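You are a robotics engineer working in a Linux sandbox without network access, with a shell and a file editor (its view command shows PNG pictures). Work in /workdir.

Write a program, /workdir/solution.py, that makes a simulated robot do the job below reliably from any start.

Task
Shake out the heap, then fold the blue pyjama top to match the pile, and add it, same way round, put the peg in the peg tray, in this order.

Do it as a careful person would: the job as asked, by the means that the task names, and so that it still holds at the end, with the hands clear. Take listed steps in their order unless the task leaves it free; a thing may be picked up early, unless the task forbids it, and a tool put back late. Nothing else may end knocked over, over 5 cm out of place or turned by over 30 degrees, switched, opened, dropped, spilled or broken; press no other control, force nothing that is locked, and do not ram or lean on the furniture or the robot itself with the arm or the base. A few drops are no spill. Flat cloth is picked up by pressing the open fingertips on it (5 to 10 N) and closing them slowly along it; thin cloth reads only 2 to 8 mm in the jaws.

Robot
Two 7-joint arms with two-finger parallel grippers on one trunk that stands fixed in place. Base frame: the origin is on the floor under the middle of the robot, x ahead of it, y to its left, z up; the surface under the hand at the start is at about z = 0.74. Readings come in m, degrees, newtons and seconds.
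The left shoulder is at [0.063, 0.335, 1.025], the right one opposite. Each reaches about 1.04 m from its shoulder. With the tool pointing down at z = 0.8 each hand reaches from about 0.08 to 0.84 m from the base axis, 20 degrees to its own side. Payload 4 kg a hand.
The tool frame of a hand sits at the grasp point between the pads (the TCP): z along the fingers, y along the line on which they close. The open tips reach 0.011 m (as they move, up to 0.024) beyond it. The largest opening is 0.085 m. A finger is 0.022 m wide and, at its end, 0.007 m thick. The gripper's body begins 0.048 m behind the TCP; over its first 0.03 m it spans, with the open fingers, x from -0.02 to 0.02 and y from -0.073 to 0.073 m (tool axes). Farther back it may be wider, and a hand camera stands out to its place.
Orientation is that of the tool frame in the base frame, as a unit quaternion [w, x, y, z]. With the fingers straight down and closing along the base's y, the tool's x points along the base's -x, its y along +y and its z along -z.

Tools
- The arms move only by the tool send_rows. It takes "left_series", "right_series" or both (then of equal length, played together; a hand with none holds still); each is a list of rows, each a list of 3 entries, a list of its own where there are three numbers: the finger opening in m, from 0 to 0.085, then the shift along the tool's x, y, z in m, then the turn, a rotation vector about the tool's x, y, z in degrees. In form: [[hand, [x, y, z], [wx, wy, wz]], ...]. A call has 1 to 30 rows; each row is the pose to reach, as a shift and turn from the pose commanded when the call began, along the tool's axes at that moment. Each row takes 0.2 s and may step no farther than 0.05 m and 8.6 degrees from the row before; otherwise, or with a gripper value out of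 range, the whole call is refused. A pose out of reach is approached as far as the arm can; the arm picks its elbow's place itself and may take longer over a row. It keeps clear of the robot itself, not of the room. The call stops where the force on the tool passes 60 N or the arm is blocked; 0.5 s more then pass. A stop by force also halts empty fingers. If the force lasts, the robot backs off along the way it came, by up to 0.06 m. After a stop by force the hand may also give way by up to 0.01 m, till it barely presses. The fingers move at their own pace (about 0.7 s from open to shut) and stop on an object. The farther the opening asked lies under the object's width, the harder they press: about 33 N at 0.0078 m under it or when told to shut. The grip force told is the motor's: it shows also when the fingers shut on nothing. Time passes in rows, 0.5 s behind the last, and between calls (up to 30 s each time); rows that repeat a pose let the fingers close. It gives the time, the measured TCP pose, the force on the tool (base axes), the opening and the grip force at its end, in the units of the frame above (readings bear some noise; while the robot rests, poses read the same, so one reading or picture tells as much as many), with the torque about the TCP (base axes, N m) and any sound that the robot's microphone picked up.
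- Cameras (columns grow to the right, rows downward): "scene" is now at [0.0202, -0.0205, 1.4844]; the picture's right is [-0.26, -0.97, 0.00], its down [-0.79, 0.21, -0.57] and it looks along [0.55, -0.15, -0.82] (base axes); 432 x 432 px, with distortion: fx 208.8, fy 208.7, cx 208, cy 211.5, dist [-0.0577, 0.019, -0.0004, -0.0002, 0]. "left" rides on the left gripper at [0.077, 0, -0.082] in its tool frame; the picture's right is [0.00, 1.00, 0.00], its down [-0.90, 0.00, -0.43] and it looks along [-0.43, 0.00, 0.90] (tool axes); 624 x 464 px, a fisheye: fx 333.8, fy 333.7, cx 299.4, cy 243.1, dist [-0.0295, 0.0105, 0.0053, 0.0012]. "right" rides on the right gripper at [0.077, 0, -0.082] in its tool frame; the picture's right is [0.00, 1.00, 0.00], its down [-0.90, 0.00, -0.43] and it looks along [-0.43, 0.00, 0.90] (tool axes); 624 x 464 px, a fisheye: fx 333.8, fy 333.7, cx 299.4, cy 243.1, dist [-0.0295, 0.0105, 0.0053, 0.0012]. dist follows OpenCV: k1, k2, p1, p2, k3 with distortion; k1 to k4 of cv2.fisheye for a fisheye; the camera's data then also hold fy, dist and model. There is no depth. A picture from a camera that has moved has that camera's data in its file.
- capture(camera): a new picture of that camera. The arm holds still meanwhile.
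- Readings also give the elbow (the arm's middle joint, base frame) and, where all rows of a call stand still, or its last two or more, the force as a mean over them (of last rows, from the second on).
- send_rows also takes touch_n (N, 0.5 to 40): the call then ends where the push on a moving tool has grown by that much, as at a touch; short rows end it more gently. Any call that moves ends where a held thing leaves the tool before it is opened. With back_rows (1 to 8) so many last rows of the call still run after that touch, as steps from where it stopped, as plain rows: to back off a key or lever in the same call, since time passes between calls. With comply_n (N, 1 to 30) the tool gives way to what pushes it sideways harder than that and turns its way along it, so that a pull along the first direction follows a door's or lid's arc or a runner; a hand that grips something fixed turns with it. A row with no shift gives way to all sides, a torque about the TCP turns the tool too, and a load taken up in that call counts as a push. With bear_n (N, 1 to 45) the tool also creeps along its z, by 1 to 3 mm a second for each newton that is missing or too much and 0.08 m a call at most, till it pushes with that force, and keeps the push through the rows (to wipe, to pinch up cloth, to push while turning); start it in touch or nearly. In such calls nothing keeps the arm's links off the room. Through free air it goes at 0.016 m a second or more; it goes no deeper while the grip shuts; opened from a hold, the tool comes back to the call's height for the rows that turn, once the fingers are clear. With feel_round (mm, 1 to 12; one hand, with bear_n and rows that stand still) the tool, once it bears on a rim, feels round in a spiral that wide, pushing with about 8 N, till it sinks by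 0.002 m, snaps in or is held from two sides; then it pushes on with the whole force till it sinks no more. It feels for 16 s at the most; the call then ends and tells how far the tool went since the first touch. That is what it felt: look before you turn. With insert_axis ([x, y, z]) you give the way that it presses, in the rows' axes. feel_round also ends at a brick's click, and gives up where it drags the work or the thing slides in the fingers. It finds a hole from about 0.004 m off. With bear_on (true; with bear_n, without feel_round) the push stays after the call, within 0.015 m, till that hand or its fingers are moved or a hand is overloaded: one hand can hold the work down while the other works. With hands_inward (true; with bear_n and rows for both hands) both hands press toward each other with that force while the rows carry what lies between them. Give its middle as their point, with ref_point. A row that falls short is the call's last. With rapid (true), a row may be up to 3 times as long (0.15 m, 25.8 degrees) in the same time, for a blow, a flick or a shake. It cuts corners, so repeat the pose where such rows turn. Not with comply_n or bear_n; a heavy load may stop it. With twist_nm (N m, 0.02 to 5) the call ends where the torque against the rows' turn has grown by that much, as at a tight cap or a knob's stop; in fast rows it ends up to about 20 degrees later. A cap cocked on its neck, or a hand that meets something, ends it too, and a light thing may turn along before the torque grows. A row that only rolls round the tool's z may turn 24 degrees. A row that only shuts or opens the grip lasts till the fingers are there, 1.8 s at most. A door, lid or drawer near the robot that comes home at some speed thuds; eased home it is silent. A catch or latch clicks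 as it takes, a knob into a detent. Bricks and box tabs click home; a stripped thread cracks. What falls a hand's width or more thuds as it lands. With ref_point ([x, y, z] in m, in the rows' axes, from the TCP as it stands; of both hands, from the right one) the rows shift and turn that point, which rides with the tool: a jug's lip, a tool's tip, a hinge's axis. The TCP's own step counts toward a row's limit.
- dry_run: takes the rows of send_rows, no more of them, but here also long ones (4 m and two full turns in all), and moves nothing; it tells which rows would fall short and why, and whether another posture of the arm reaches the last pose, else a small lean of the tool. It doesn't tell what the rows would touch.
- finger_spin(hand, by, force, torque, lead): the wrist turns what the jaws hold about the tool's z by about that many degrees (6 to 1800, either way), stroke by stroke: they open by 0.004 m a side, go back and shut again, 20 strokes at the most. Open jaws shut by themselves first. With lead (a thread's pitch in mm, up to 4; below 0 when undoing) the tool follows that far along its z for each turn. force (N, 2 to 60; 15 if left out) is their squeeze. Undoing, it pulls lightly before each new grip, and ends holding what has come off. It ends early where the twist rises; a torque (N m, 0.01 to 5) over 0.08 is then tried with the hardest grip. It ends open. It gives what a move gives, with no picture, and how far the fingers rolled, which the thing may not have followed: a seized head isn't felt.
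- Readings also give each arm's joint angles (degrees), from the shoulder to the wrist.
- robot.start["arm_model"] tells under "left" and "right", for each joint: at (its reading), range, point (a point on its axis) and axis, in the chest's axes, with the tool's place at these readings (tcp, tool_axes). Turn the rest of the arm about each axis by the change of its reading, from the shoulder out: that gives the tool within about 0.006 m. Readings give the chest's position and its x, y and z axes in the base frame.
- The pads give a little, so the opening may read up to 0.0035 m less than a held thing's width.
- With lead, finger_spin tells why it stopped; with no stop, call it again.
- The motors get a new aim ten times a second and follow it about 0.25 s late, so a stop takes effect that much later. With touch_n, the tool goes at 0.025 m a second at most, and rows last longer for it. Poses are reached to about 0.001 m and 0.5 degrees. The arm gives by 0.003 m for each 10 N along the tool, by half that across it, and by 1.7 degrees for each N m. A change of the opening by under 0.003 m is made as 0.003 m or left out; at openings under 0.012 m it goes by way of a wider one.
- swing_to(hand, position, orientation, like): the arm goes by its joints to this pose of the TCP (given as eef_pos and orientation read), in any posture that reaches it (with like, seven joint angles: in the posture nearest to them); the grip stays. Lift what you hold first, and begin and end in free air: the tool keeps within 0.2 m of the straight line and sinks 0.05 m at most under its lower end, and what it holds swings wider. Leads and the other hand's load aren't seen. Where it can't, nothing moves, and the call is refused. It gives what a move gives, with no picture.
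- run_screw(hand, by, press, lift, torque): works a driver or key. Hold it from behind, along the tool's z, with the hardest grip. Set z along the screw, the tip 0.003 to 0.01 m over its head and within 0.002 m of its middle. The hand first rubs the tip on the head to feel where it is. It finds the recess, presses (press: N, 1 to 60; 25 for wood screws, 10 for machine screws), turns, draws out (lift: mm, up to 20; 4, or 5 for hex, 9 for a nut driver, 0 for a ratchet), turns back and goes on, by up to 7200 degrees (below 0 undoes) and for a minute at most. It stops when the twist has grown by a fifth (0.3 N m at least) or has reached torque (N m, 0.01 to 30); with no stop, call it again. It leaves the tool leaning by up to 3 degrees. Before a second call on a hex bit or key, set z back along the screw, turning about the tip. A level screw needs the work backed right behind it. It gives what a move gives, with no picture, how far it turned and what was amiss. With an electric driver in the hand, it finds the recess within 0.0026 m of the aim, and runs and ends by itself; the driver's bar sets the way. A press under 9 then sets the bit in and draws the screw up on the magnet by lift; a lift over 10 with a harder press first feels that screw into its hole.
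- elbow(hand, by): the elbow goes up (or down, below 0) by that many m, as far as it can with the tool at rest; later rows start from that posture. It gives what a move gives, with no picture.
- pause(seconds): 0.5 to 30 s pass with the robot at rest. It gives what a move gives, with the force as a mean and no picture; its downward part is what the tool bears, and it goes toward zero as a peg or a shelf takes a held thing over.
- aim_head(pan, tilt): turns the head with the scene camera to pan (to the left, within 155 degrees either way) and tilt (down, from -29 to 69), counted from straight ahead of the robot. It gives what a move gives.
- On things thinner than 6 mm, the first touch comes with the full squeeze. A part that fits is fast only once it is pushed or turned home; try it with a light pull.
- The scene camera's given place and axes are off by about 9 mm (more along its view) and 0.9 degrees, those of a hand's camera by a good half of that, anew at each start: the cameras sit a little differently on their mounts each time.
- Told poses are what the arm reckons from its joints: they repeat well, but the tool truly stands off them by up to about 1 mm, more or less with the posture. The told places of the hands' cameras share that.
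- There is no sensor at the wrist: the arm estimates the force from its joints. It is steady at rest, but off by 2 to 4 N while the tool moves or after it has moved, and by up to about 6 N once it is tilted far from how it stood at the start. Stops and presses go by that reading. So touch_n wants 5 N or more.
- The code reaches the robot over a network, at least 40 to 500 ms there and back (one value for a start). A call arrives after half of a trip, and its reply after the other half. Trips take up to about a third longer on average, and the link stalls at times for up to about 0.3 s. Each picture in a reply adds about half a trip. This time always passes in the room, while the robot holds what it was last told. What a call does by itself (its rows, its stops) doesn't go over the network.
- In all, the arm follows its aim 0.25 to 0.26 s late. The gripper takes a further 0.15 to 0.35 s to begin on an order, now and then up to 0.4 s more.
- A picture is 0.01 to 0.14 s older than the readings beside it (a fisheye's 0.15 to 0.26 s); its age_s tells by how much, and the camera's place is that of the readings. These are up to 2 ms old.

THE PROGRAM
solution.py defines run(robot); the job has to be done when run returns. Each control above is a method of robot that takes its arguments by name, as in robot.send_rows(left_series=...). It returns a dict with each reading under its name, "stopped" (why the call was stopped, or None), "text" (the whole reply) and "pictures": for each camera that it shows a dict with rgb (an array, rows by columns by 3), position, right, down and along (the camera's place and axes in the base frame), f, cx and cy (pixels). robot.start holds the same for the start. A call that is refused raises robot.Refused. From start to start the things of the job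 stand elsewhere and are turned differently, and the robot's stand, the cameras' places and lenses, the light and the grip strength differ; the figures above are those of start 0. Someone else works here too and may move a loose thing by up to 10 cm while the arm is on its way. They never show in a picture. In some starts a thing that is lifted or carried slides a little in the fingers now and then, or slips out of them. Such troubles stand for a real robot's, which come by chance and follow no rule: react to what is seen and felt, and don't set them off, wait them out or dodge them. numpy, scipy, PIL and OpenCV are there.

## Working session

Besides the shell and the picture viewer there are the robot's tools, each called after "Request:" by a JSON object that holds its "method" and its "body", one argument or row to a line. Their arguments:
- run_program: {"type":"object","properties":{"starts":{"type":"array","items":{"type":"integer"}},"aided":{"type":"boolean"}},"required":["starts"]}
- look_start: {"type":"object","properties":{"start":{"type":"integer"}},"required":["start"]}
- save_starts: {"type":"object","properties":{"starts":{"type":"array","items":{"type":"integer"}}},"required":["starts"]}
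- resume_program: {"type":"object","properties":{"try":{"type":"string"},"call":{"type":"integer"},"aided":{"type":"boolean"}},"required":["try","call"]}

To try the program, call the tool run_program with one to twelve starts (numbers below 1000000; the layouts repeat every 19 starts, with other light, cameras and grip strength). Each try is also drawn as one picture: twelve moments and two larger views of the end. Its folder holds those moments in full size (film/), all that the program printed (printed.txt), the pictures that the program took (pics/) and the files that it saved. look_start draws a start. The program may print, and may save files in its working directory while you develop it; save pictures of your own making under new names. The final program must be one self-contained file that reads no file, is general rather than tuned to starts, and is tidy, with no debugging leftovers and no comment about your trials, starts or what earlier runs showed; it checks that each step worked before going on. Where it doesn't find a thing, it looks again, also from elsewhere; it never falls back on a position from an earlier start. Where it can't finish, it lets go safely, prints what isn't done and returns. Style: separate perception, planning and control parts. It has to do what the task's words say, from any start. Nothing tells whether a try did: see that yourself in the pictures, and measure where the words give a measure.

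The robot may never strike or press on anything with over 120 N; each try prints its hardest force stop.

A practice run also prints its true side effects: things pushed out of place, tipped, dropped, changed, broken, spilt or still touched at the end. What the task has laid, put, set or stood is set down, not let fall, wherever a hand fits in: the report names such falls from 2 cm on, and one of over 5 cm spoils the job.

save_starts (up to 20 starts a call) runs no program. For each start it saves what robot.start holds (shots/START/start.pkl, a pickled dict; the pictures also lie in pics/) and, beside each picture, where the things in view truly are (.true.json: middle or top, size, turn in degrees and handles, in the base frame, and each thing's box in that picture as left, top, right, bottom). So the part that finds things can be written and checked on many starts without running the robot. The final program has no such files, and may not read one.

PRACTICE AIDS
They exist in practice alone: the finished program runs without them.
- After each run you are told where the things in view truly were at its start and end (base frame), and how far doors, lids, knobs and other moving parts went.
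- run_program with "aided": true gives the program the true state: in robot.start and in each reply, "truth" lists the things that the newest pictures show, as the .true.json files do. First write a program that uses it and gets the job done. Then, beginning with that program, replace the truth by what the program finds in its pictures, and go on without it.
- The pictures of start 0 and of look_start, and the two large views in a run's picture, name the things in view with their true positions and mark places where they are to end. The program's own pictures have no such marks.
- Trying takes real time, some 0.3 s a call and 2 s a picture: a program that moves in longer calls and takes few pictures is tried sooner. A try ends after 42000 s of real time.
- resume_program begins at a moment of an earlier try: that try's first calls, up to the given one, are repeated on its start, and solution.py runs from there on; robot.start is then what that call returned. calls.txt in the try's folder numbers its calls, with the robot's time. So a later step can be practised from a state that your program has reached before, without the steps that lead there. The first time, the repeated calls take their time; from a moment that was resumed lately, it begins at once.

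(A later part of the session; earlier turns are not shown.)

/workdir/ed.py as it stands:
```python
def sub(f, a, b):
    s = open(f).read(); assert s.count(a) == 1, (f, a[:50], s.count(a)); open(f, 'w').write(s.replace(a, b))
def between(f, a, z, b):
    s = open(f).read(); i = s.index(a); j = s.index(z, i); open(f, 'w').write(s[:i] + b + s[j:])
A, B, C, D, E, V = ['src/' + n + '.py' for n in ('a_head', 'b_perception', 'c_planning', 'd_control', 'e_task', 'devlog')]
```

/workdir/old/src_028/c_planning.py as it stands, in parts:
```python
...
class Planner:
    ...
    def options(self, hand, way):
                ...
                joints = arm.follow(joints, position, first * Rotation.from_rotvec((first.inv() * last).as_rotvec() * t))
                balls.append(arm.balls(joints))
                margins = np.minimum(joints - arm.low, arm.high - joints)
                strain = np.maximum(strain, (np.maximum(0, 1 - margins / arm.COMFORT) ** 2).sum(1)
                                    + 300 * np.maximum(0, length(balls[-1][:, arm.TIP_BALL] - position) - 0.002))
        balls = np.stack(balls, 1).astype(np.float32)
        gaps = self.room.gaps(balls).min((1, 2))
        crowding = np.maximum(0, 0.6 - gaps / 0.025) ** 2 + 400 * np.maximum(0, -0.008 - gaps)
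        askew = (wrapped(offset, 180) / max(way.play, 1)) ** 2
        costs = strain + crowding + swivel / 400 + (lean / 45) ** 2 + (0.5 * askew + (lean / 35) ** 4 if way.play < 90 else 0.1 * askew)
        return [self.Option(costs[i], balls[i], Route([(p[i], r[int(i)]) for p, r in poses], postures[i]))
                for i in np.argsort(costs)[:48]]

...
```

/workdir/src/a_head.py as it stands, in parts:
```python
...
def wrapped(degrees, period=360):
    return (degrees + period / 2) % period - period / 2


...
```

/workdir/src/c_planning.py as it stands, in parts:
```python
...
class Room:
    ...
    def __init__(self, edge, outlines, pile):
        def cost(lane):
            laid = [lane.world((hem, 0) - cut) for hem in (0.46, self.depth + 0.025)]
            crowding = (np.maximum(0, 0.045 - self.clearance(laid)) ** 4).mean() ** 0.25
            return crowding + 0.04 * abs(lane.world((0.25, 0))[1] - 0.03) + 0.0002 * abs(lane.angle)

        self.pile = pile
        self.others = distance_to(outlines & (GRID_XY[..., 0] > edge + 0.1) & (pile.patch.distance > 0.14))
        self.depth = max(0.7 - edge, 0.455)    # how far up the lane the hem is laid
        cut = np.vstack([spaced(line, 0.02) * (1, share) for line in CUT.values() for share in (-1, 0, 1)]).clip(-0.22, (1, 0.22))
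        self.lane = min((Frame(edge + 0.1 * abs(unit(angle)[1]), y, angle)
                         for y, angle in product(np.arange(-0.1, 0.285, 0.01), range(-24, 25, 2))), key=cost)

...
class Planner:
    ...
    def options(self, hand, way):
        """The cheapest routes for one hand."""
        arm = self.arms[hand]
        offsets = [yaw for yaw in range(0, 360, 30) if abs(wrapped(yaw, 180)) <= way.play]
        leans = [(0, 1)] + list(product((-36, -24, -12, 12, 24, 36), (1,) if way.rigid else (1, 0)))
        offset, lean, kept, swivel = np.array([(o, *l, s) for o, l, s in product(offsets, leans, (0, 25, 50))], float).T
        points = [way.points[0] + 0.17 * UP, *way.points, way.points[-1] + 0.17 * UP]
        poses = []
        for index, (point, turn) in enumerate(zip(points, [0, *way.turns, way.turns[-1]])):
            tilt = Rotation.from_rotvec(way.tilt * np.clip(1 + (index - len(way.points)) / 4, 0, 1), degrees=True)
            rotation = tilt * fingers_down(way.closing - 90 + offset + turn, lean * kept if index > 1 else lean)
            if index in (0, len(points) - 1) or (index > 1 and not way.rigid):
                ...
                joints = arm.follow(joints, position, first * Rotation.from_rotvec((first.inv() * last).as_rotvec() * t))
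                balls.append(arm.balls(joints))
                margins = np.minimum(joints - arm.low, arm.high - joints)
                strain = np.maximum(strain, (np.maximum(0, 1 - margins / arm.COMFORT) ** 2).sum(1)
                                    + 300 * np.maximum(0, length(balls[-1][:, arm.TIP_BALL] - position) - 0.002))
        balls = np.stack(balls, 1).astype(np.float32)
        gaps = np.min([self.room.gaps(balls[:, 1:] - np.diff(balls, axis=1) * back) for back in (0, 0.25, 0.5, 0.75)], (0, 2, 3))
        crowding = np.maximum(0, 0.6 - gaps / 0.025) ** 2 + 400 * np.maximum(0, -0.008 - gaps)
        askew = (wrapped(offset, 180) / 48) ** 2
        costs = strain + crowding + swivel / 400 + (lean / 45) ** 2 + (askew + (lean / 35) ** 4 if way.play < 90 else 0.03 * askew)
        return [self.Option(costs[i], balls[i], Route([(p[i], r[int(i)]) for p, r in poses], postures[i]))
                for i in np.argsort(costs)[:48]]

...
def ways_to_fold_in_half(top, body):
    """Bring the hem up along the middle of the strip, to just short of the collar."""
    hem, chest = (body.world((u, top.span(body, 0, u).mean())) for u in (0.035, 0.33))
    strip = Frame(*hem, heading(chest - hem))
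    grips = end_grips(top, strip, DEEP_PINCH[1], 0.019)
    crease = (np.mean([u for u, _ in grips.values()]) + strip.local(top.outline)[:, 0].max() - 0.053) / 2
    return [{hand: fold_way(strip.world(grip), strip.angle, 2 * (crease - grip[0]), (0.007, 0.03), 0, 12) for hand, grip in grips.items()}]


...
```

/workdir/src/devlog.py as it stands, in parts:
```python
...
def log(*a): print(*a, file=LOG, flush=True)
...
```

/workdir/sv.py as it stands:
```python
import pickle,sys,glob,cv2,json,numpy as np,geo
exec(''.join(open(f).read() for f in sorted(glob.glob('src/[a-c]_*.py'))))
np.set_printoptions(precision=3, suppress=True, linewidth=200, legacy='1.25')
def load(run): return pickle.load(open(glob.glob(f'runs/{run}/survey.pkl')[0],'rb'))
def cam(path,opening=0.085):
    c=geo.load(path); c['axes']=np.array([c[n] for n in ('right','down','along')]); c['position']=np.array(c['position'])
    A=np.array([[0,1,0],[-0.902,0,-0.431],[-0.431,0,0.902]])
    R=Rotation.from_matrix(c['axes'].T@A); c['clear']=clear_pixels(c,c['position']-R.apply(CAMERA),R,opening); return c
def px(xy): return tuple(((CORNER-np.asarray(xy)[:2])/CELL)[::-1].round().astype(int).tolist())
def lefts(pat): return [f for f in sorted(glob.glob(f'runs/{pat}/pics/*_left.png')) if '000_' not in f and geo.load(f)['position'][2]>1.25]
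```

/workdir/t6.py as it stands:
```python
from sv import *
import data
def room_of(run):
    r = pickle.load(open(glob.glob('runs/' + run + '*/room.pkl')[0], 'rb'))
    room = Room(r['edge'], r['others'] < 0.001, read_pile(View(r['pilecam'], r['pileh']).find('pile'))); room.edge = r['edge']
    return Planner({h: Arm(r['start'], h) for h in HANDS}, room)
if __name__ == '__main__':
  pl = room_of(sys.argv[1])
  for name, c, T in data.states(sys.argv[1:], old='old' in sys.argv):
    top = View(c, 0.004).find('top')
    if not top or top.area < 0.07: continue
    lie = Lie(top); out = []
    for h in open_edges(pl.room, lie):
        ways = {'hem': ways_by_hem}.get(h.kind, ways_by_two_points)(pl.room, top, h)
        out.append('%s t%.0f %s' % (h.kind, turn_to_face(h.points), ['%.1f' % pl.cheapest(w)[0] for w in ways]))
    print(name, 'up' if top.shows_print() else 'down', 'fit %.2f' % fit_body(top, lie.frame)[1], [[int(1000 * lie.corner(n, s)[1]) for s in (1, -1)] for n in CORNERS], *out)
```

View /workdir/view/a.png

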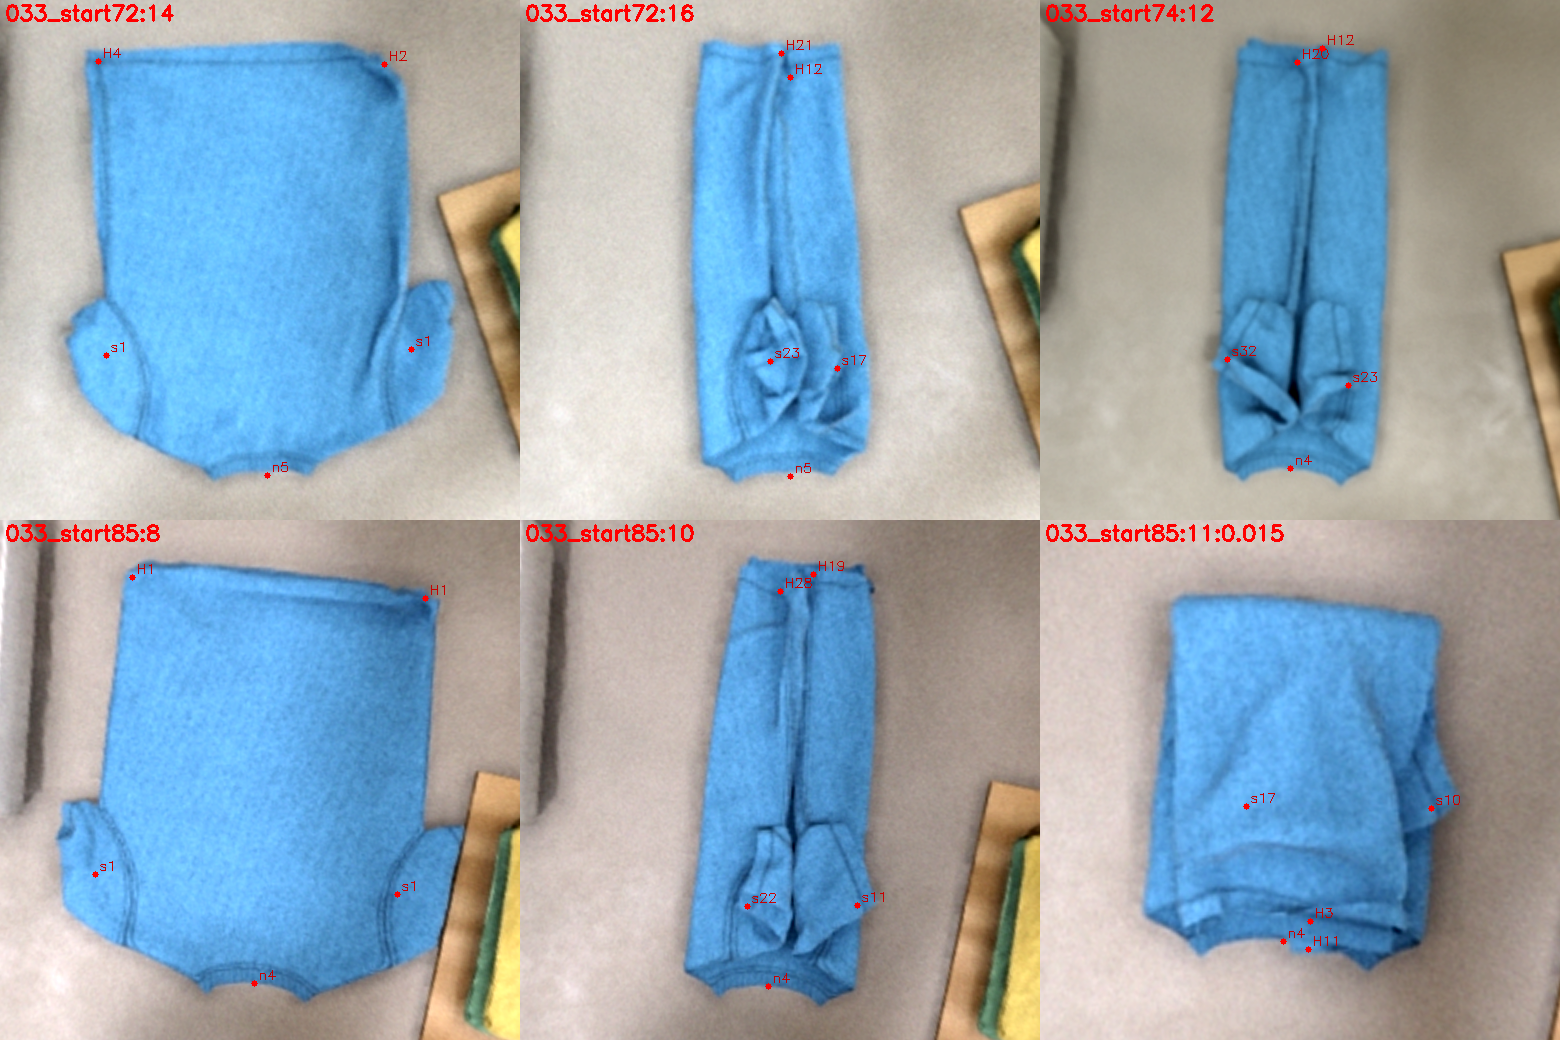

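```bash
cd /workdir && python3 big2.py 033_start85:8 033_start85:9 033_start85:10 033_start74:10 033_start74:11 033_start74:12; grep -A40 "=== fold" runs/033_start85/log.txt | grep route | cut -c1-250
```

```text
   route left [[0.692, -0.109, 0.746], [0.693, -0.089, 0.788], [0.696, -0.043, 0.807], [0.699, 0.004, 0.795], [0.701, 0.024, 0.762]] tilts [23, 11, 16, 24, 34, 44, 44]
   route right [[0.375, -0.099, 0.744], [0.376, -0.081, 0.784], [0.379, -0.038, 0.804], [0.381, 0.004, 0.796], [0.383, 0.022, 0.768]] tilts [0, 0, 10, 21, 32, 43, 38]
   route left [[0.411, 0.243, 0.744], [0.409, 0.217, 0.801], [0.405, 0.154, 0.828], [0.4, 0.09, 0.813], [0.398, 0.064, 0.768]] tilts [0, 0, 10, 21, 32, 42, 42]
   route right [[0.725, 0.177, 0.748], [0.724, 0.158, 0.788], [0.721, 0.115, 0.806], [0.718, 0.071, 0.795], [0.716, 0.053, 0.764]] tilts [35, 23, 31, 30, 34, 42, 44]
```

View /workdir/view/a.png

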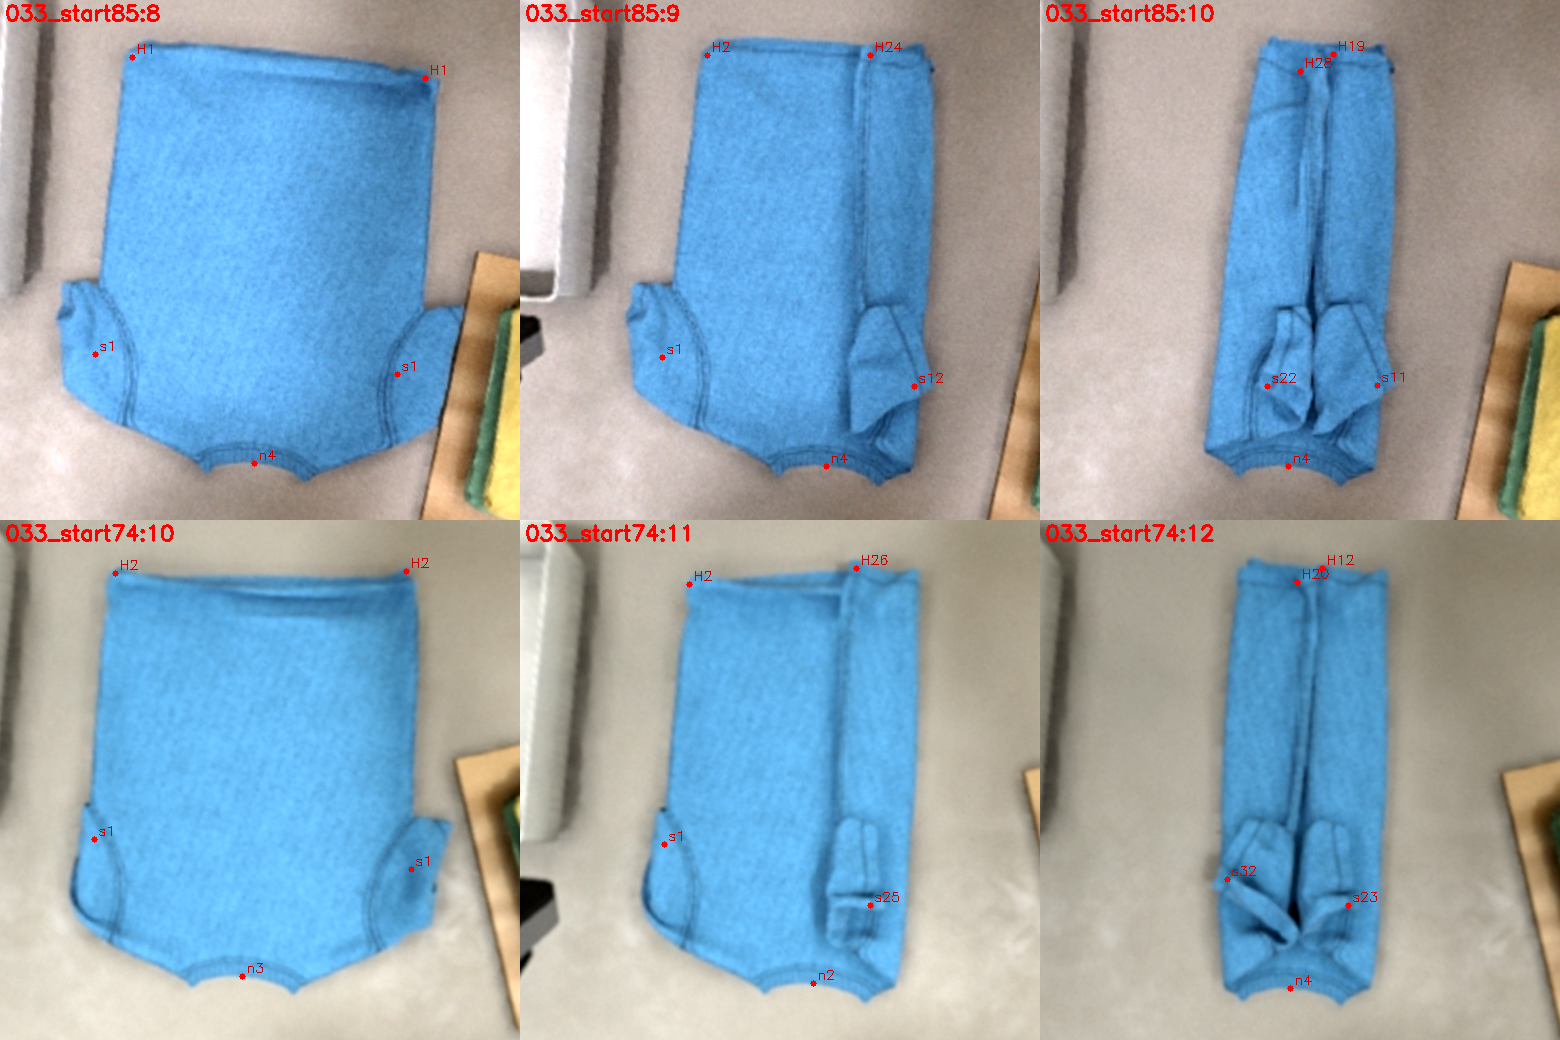

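```bash
cd /workdir && python3 - <<'E'
from ed import *
sub(C, "offsets = [yaw for yaw in range(0, 360, 30) if abs(wrapped(yaw, 180)) <= way.play]", "offsets = [yaw for yaw in range(0, 360, min(30, way.play // 2 or 30)) if abs(wrapped(yaw, 180)) <= way.play]")
sub(C, """        askew = (wrapped(offset, 180) / 48) ** 2
        costs = strain + crowding + swivel / 400 + (lean / 45) ** 2 + (askew + (lean / 35) ** 4 if way.play < 90 else 0.03 * askew)
""", """        askew = (wrapped(offset, 180) / max(way.play, 1)) ** 2
        costs = strain + crowding + swivel / 400 + (lean / 45) ** 2 + (1.5 * askew + (lean / 35) ** 4 if way.play < 90 else 0.1 * askew)
""")
sub(C, "(0.007, 0.03), 0, 12)", "(0.007, 0.03), 20, 12)")
sub(C, "max(0.7 - edge, 0.455)", "max(0.7 - edge, 0.438)")
E
cat t9.py; python3 t9.py 028 033; ls runs/033_start70/film
```

```text
"""t9.py RUN:n ... or prefixes: neatness of packets on the pile"""
from sv import *
import t6,re,os
items=[]
for a in sys.argv[1:]:
    if ':' in a: items.append(a.split(':')); continue
    for d in sorted(glob.glob('runs/'+a+'*')):
        on=False
        for l in open(d+'/log.txt'):
            if l.startswith('==='): on='add_to_pile' in l
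            m=re.match(r'LOOK (\d+) top',l)
            if on and m: items.append((os.path.basename(d),m.group(1)))
for run,n in items:
    rr=run if os.path.exists(f'runs/{run}/room.pkl') else '019_start1'
    pile=t6.room_of(rr).room.pile
    ps=[f for f in sorted(glob.glob(f'runs/{run}/look_*_pile.pkl')) if int(f.split('look_')[1].split('_')[0])<int(n)]
    if ps: pile=read_pile(View(pickle.load(open(ps[-1],'rb')),pile.patch.view.height).find('pile'))
    top=View(pickle.load(open(f'runs/{run}/look_{int(n):02d}_top.pkl','rb')),pile.height+0.008).find('top')
    frame,size=top.rectangle(pile.frame.angle); (u,w),dk=neckline(top,frame,size)
    sides = np.abs([top.span(frame, 0, x) for x in np.linspace(-0.4, 0.35, 16) * size[0]])
    e=pile.frame.local(top.outline); e=np.r_[e.min(0)+pile.size/2,e.max(0)-pile.size/2]
    print(f'{run}:{n}',size,'turn %.0f'%(frame.angle-pile.frame.angle),'fill %.2f'%(top.area/size.prod()),'bulge',(sides-np.median(sides,0)).max(0),'neck depth %.3f w %.3f dark %.3f'%(size[0]/2-u,w,dk),'edges',(e*1000).round().astype(int),is_neat(top,pile),'yellow',[int((top.view.colour('pile')&(top.distance>t)&(pile.patch.distance<0.1)).sum()) for t in (0.015,0.025,0.03)])
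os.system('python3 big2.py '+' '.join(f'{r}:{n}:0.065' for r,n in items[-12:]))
028_start52:14 [0.229 0.182] turn 2 fill 0.88 bulge [0.005 0.006] neck depth 0.049 w 0.004 dark 0.057 edges [ 1 10  0  3] True yellow [0, 0, 0]
028_start54:13 [0.243 0.207] turn -14 fill 0.82 bulge [0.001 0.016] neck depth 0.057 w -0.030 dark 0.056 edges [-12 -23  12   0] False yellow [67, 4, 0]
028_start54:24 [0.233 0.182] turn 0 fill 0.89 bulge [0.006 0.005] neck depth 0.047 w 0.000 dark 0.067 edges [-4  7  2  0] True yellow [0, 0, 0]
028_start55:14 [0.237 0.19 ] turn 2 fill 0.89 bulge [0.005 0.004] neck depth 0.057 w 0.000 dark 0.050 edges [0 3 7 5] True yellow [0, 0, 0]
028_start56:16 [0.23  0.229] turn -11 fill 0.82 bulge [0.007 0.022] neck depth 0.047 w -0.024 dark 0.032 edges [-10 -27   3  10] False yellow [0, 0, 0]
028_start56:32 [0.224 0.184] turn 4 fill 0.91 bulge [0.003 0.007] neck depth 0.051 w 0.000 dark 0.033 edges [ 3  8  2 12] True yellow [0, 0, 0]
028_start58:13 [0.234 0.186] turn 0 fill 0.91 bulge [0.002 0.004] neck depth 0.049 w 0.004 dark 0.055 edges [ 1  5  3 -1] True yellow [0, 0, 0]
028_start59:15 [0.226 0.212] turn -0 fill 0.85 bulge [0.01  0.008] neck depth 0.039 w -0.014 dark 0.060 edges [ -3  -8 -16  15] False yellow [0, 0, 0]
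028_start61:13 [0.244 0.195] turn -1 fill 0.88 bulge [0.006 0.005] neck depth 0.063 w -0.004 dark 0.042 edges [-2 -9 12 -2] True yellow [0, 0, 0]
028_start62:14 [0.229 0.18 ] turn 6 fill 0.91 bulge [0.003 0.001] neck depth 0.057 w 0.008 dark 0.059 edges [ 4 16  8 13] True yellow [17, 0, 0]
028_start63:13 [0.233 0.198] turn -3 fill 0.86 bulge [0.003 0.017] neck depth 0.039 w 0.002 dark 0.053 edges [ 2 -1  7 10] False yellow [0, 0, 0]
028_start66:14 [0.246 0.157] turn 0 fill 0.85 bulge [0.002 0.004] neck depth 0.063 w -0.028 dark 0.038 edges [-15  19   4 -11] False yellow [61, 0, 0]
028_start66:23 [0.236 0.167] turn -2 fill 0.84 bulge [0.004 0.004] neck depth 0.055 w -0.002 dark 0.032 edges [ -8   8   2 -10] False yellow [31, 0, 0]
028_start68:17 [0.226 0.17 ] turn -5 fill 0.88 bulge [0.003 0.005] neck depth 0.047 w -0.010 dark 0.062 edges [  0   2   0 -14] True yellow [58, 1, 0]
028_start69:15 [0.24  0.198] turn -4 fill 0.86 bulge [0.006 0.01 ] neck depth 0.039 w -0.018 dark 0.035 edges [-4 -5  8  4] False yellow [0, 0, 0]
028_start69:24 [0.224 0.211] turn -4 fill 0.84 bulge [0.007 0.014] neck depth 0.047 w -0.014 dark 0.044 edges [  1 -12  -2  11] False yellow [2, 0, 0]
033_start70:14 [0.221 0.184] turn 0 fill 0.86 bulge [0.01  0.004] neck depth 0.057 w 0.004 dark 0.064 edges [ -1   8 -10   2] True yellow [7, 0, 0]
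033_start71:20 [0.223 0.179] turn 5 fill 0.90 bulge [0.006 0.004] neck depth 0.051 w -0.006 dark 0.061 edges [ 2 15 -1  5] True yellow [0, 0, 0]
033_start73:16 [0.243 0.192] turn -3 fill 0.84 bulge [0.003 0.016] neck depth 0.061 w -0.012 dark 0.047 edges [ 7  1 24  5] False yellow [0, 0, 0]
033_start75:15 [0.234 0.178] turn 2 fill 0.89 bulge [0.006 0.001] neck depth 0.051 w 0.004 dark 0.058 edges [-2  6  4 -4] True yellow [0, 0, 0]
033_start76:17 [0.229 0.18 ] turn -2 fill 0.91 bulge [0.003 0.005] neck depth 0.053 w -0.010 dark 0.047 edges [ 1  2 -2 -9] True yellow [0, 0, 0]
033_start78:18 [0.214 0.173] turn -4 fill 0.86 bulge [0.004 0.01 ] neck depth 0.051 w -0.006 dark 0.057 edges [  1   5 -12 -12] True yellow [44, 0, 0]
033_start79:19 [0.208 0.147] turn 0 fill 0.91 bulge [0.    0.003] neck depth 0.043 w 0.000 dark 0.059 edges [  1  18 -10 -14] False yellow [9, 0, 0]
00_0s.png
01_45s.png
02_88s.png
03_111s.png
04_138s.png
05_182s.png
06_220s.png
07_292s.png
08_353s.png
09_421s.png
10_537s.png
11_619s.png
```

View /workdir/view/a.png

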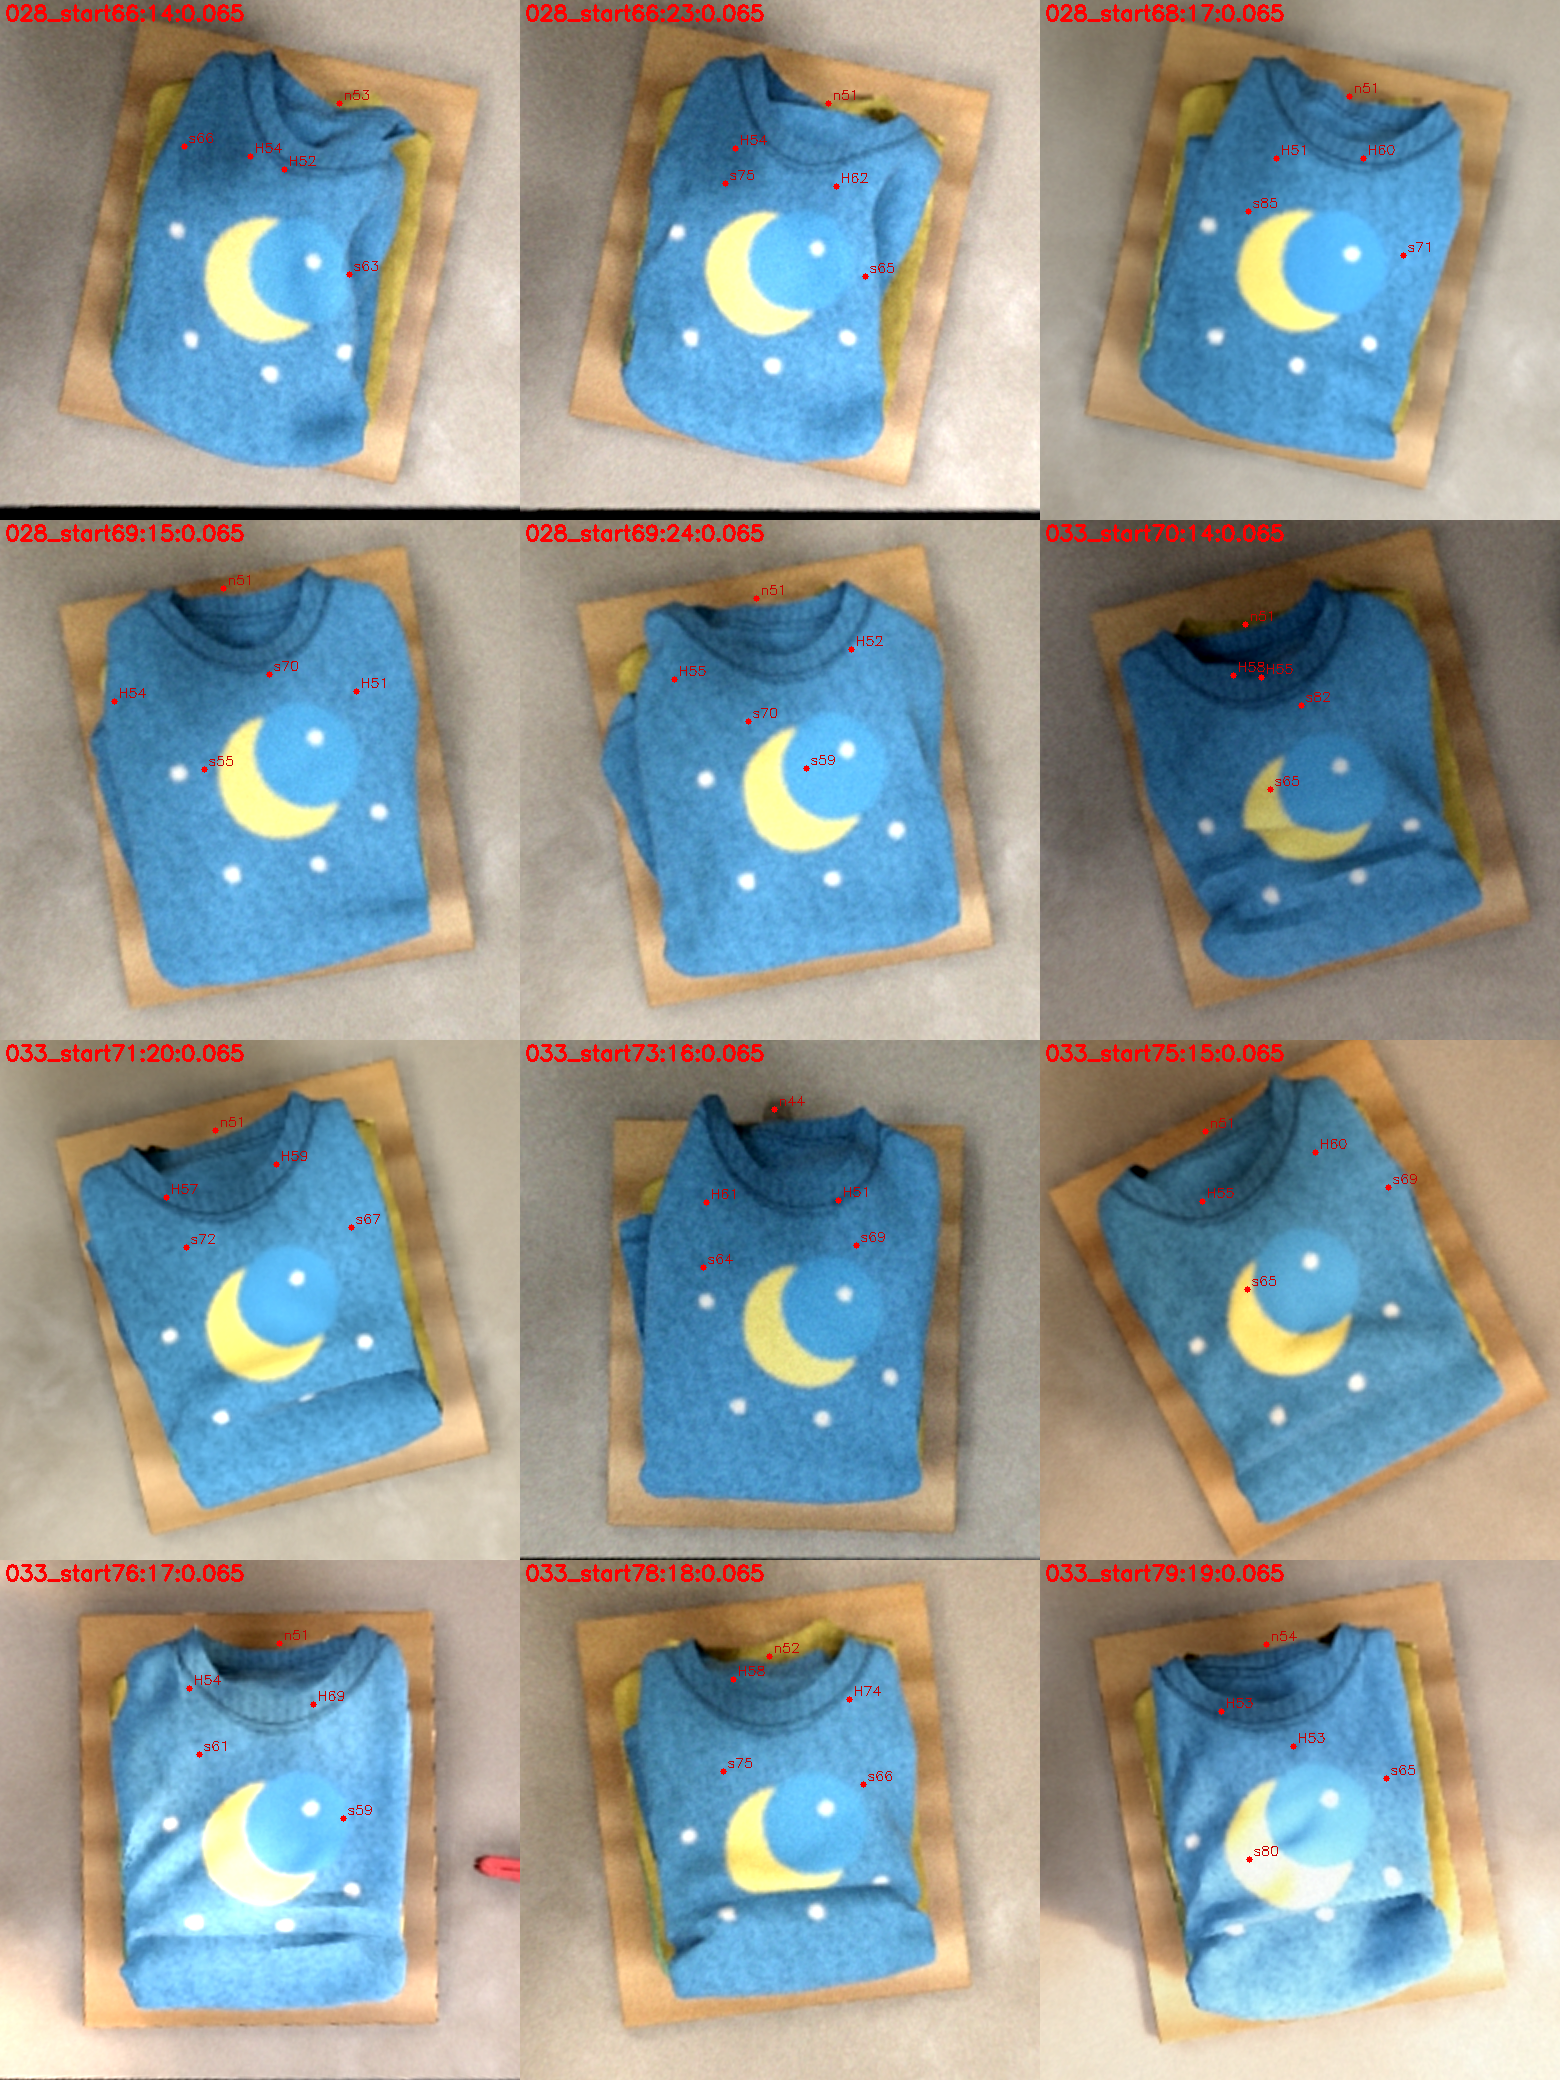

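```bash
cd /workdir && cat > t29.py <<'E'
"""carry: bite widths and true heights"""
import re,glob,sys,json,numpy as np
for a in sys.argv[1:]:
  for d in sorted(glob.glob('runs/'+a+'*')):
    txt=open(d+'/log.txt').read(); parts=txt.split('=== add_to_pile')
    if len(parts)==1 and 'room ' in txt[:10]: parts=['',txt]
    for pre,p in zip(parts,parts[1:]):
        p=p.split('===')[0]; L=p.split('\n'); i=[k for k,l in enumerate(L) if 'bear_n' in l]
        if not i: continue
        w=['/'.join('%.1f'%(1000*float(x)) for x in re.findall(r' w([\d.]+) ',l)) for l in L[i[0]:i[0]+7] if ' rows' in l][:4]
        z=re.findall(r'"top_z": ([\d.]+)',p); z0=re.findall(r'"top_z": ([\d.]+)',pre)
        print(d[5:],w,'table %.0f'%(1000*(float((z0 or z)[-1 if z0 else 0])-0.74)),'pile %.0f'%(1000*(float(z[-1])-0.789)),re.findall(r'LOOK (\d+) top.*rect (\[.*?\])',p)[-1:],re.findall(r'tilts \[\d+, (\d+)',p)[:2])
E
python3 t29.py 027 028 029 03
```

```text
027_start38 ['7.2/7.2', '7.2/6.8', '7.2/6.8', '6.8/6.8'] table 44 pile 44 [('15', '[0.218 0.188]')] ['23', '11']
027_start41 ['7.6/6.4', '7.2/6.4', '7.2/6.4', '7.2/6.4'] table 54 pile 41 [('14', '[0.225 0.185]')] ['11', '23']
027_start44 ['7.6/8.7', '7.3/3.9', '7.3/3.9', '7.3/3.9'] table 49 pile 38 [('22', '[0.23  0.216]')] ['11', '0']
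027_start44 ['5.3/6.4', '5.3/6.4', '4.8/6.4', '4.8/5.9'] table 47 pile 41 [('35', '[0.218 0.194]')] ['11', '11']
027_start45 ['7.6/6.0', '6.8/4.8', '6.8/4.8', '6.8/4.8'] table 55 pile 37 [('15', '[0.232 0.2  ]')] ['12', '12']
027_start46 ['4.8/7.6', '4.4/7.2', '4.4/7.2', '4.4/6.8'] table 41 pile 41 [('14', '[0.225 0.198]')] ['11', '0']
027_start48 ['6.7/7.2', '6.7/6.7', '6.4/6.4', '6.4/6.4'] table 47 pile 42 [('15', '[0.223 0.201]')] ['11', '24']
027_start50 ['6.1/6.1', '4.8/4.8', '4.8/4.8', '4.5/4.8'] table 43 pile 32 [('16', '[0.231 0.229]')] ['12', '12']
027_start51 ['4.8/7.2', '4.8/6.7', '4.8/6.7', '4.5/6.7'] table 48 pile 45 [('16', '[0.216 0.171]')] ['23', '11']
028_start52 ['7.1/8.7', '6.8/8.4', '6.8/8.4', '6.8/8.4'] table 54 pile 40 [('14', '[0.231 0.182]')] ['23', '12']
028_start54 ['4.4/4.8', '4.4/4.4', '4.4/4.4', '4.0/4.4'] table 59 pile 39 [('13', '[0.245 0.207]')] ['23', '11']
028_start54 ['6.7/6.7', '6.3/6.3', '6.3/6.1', '6.3/6.1'] table 48 pile 37 [('24', '[0.234 0.184]')] ['23', '11']
028_start55 ['7.2/6.7', '6.7/6.5', '6.7/6.5', '6.7/6.5'] table 55 pile 37 [('14', '[0.238 0.192]')] ['11', '23']
028_start56 ['7.6/5.9', '6.4/5.6', '5.9/5.6', '5.3/5.6'] table 59 pile 41 [('16', '[0.231 0.229]')] ['23', '11']
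028_start56 ['7.6/8.4', '6.7/7.6', '6.4/7.3', '6.4/7.6'] table 49 pile 42 [('32', '[0.226 0.185]')] ['23', '11']
028_start58 ['8.8/4.7', '5.7/4.4', '5.7/4.4', '5.7/3.9'] table 44 pile 42 [('13', '[0.234 0.187]')] ['11', '23']
028_start59 ['6.8/6.4', '6.4/5.9', '5.9/5.9', '5.9/5.9'] table 47 pile 43 [('15', '[0.227 0.212]')] ['11', '23']
028_start61 ['6.2/7.4', '4.7/6.2', '4.7/6.2', '4.7/6.2'] table 49 pile 40 [('13', '[0.247 0.196]')] ['11', '0']
028_start62 ['6.1/7.2', '6.1/4.0', '5.8/3.6', '5.8/3.6'] table 40 pile 39 [('14', '[0.231 0.18 ]')] ['23', '11']
028_start63 ['6.2/4.7', '5.1/4.3', '5.1/4.3', '5.1/4.3'] table 43 pile 40 [('13', '[0.234 0.199]')] ['11', '0']
028_start66 ['4.3/7.4', '3.9/7.0', '3.5/7.0', '3.5/7.0'] table 45 pile 56 [('14', '[0.247 0.158]')] ['11', '12']
028_start66 ['6.2/6.2', '5.1/5.1', '5.1/5.1', '4.7/4.7'] table 47 pile 54 [('23', '[0.237 0.169]')] ['11', '12']
028_start68 ['6.7/8.0', '6.5/7.5', '6.0/7.5', '6.5/7.5'] table 42 pile 49 [('17', '[0.227 0.171]')] ['12', '11']
028_start69 ['5.3/7.9', '4.8/6.7', '4.8/6.7', '4.3/6.7'] table 49 pile 40 [('15', '[0.242 0.198]')] ['12', '23']
028_start69 ['6.7/7.2', '5.5/6.5', '5.3/6.5', '4.8/6.5'] table 60 pile 44 [('24', '[0.225 0.212]')] ['11', '24']
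029_start63 ['4.7/4.3', '4.7/4.3', '4.7/4.3'] table 43 pile 44 [('2', '[0.358 0.189]')] ['0', '11']
030_start63 ['7.0/7.4', '6.2/3.9', '6.2/3.9'] table 43 pile 41 [('2', '[0.233 0.188]')] ['11', '0']
031_start63 ['3.9/6.2', '3.5/6.2', '3.5/6.2', '3.5/5.9'] table 43 pile 41 [('2', '[0.233 0.206]')] ['11', '0']
032_start63 ['8.6/7.4', '8.2/7.4', '8.2/7.4', '8.2/7.4'] table 43 pile 40 [('2', '[0.227 0.183]')] ['11', '0']
033_start70 ['9.4/9.0', '9.0/8.6', '9.0/8.6', '8.6/8.6'] table 48 pile 46 [('14', '[0.222 0.184]')] ['23', '11']
033_start71 ['8.0/8.8', '7.6/8.4', '7.6/8.4', '7.6/8.4'] table 42 pile 37 [('20', '[0.224 0.18 ]')] ['23', '11']
033_start73 ['7.6/6.5', '7.2/4.7', '7.2/4.7', '7.2/4.7'] table 49 pile 36 [('16', '[0.243 0.192]')] ['11', '11']
033_start75 ['7.9/7.6', '7.6/7.6', '7.6/7.6', '7.6/7.2'] table 50 pile 41 [('15', '[0.235 0.179]')] ['23', '11']
033_start76 ['7.8/8.1', '7.0/7.8', '6.7/7.8', '6.7/7.8'] table 43 pile 39 [('17', '[0.23  0.181]')] ['11', '11']
033_start78 ['9.4/8.3', '8.3/8.3', '7.9/8.3', '7.9/7.9'] table 53 pile 44 [('18', '[0.215 0.174]')] ['11', '24']
033_start79 ['8.0/8.0', '8.0/7.6', '8.0/7.6', '7.6/7.6'] table 56 pile 56 [('19', '[0.209 0.148]')] ['23', '11']
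```

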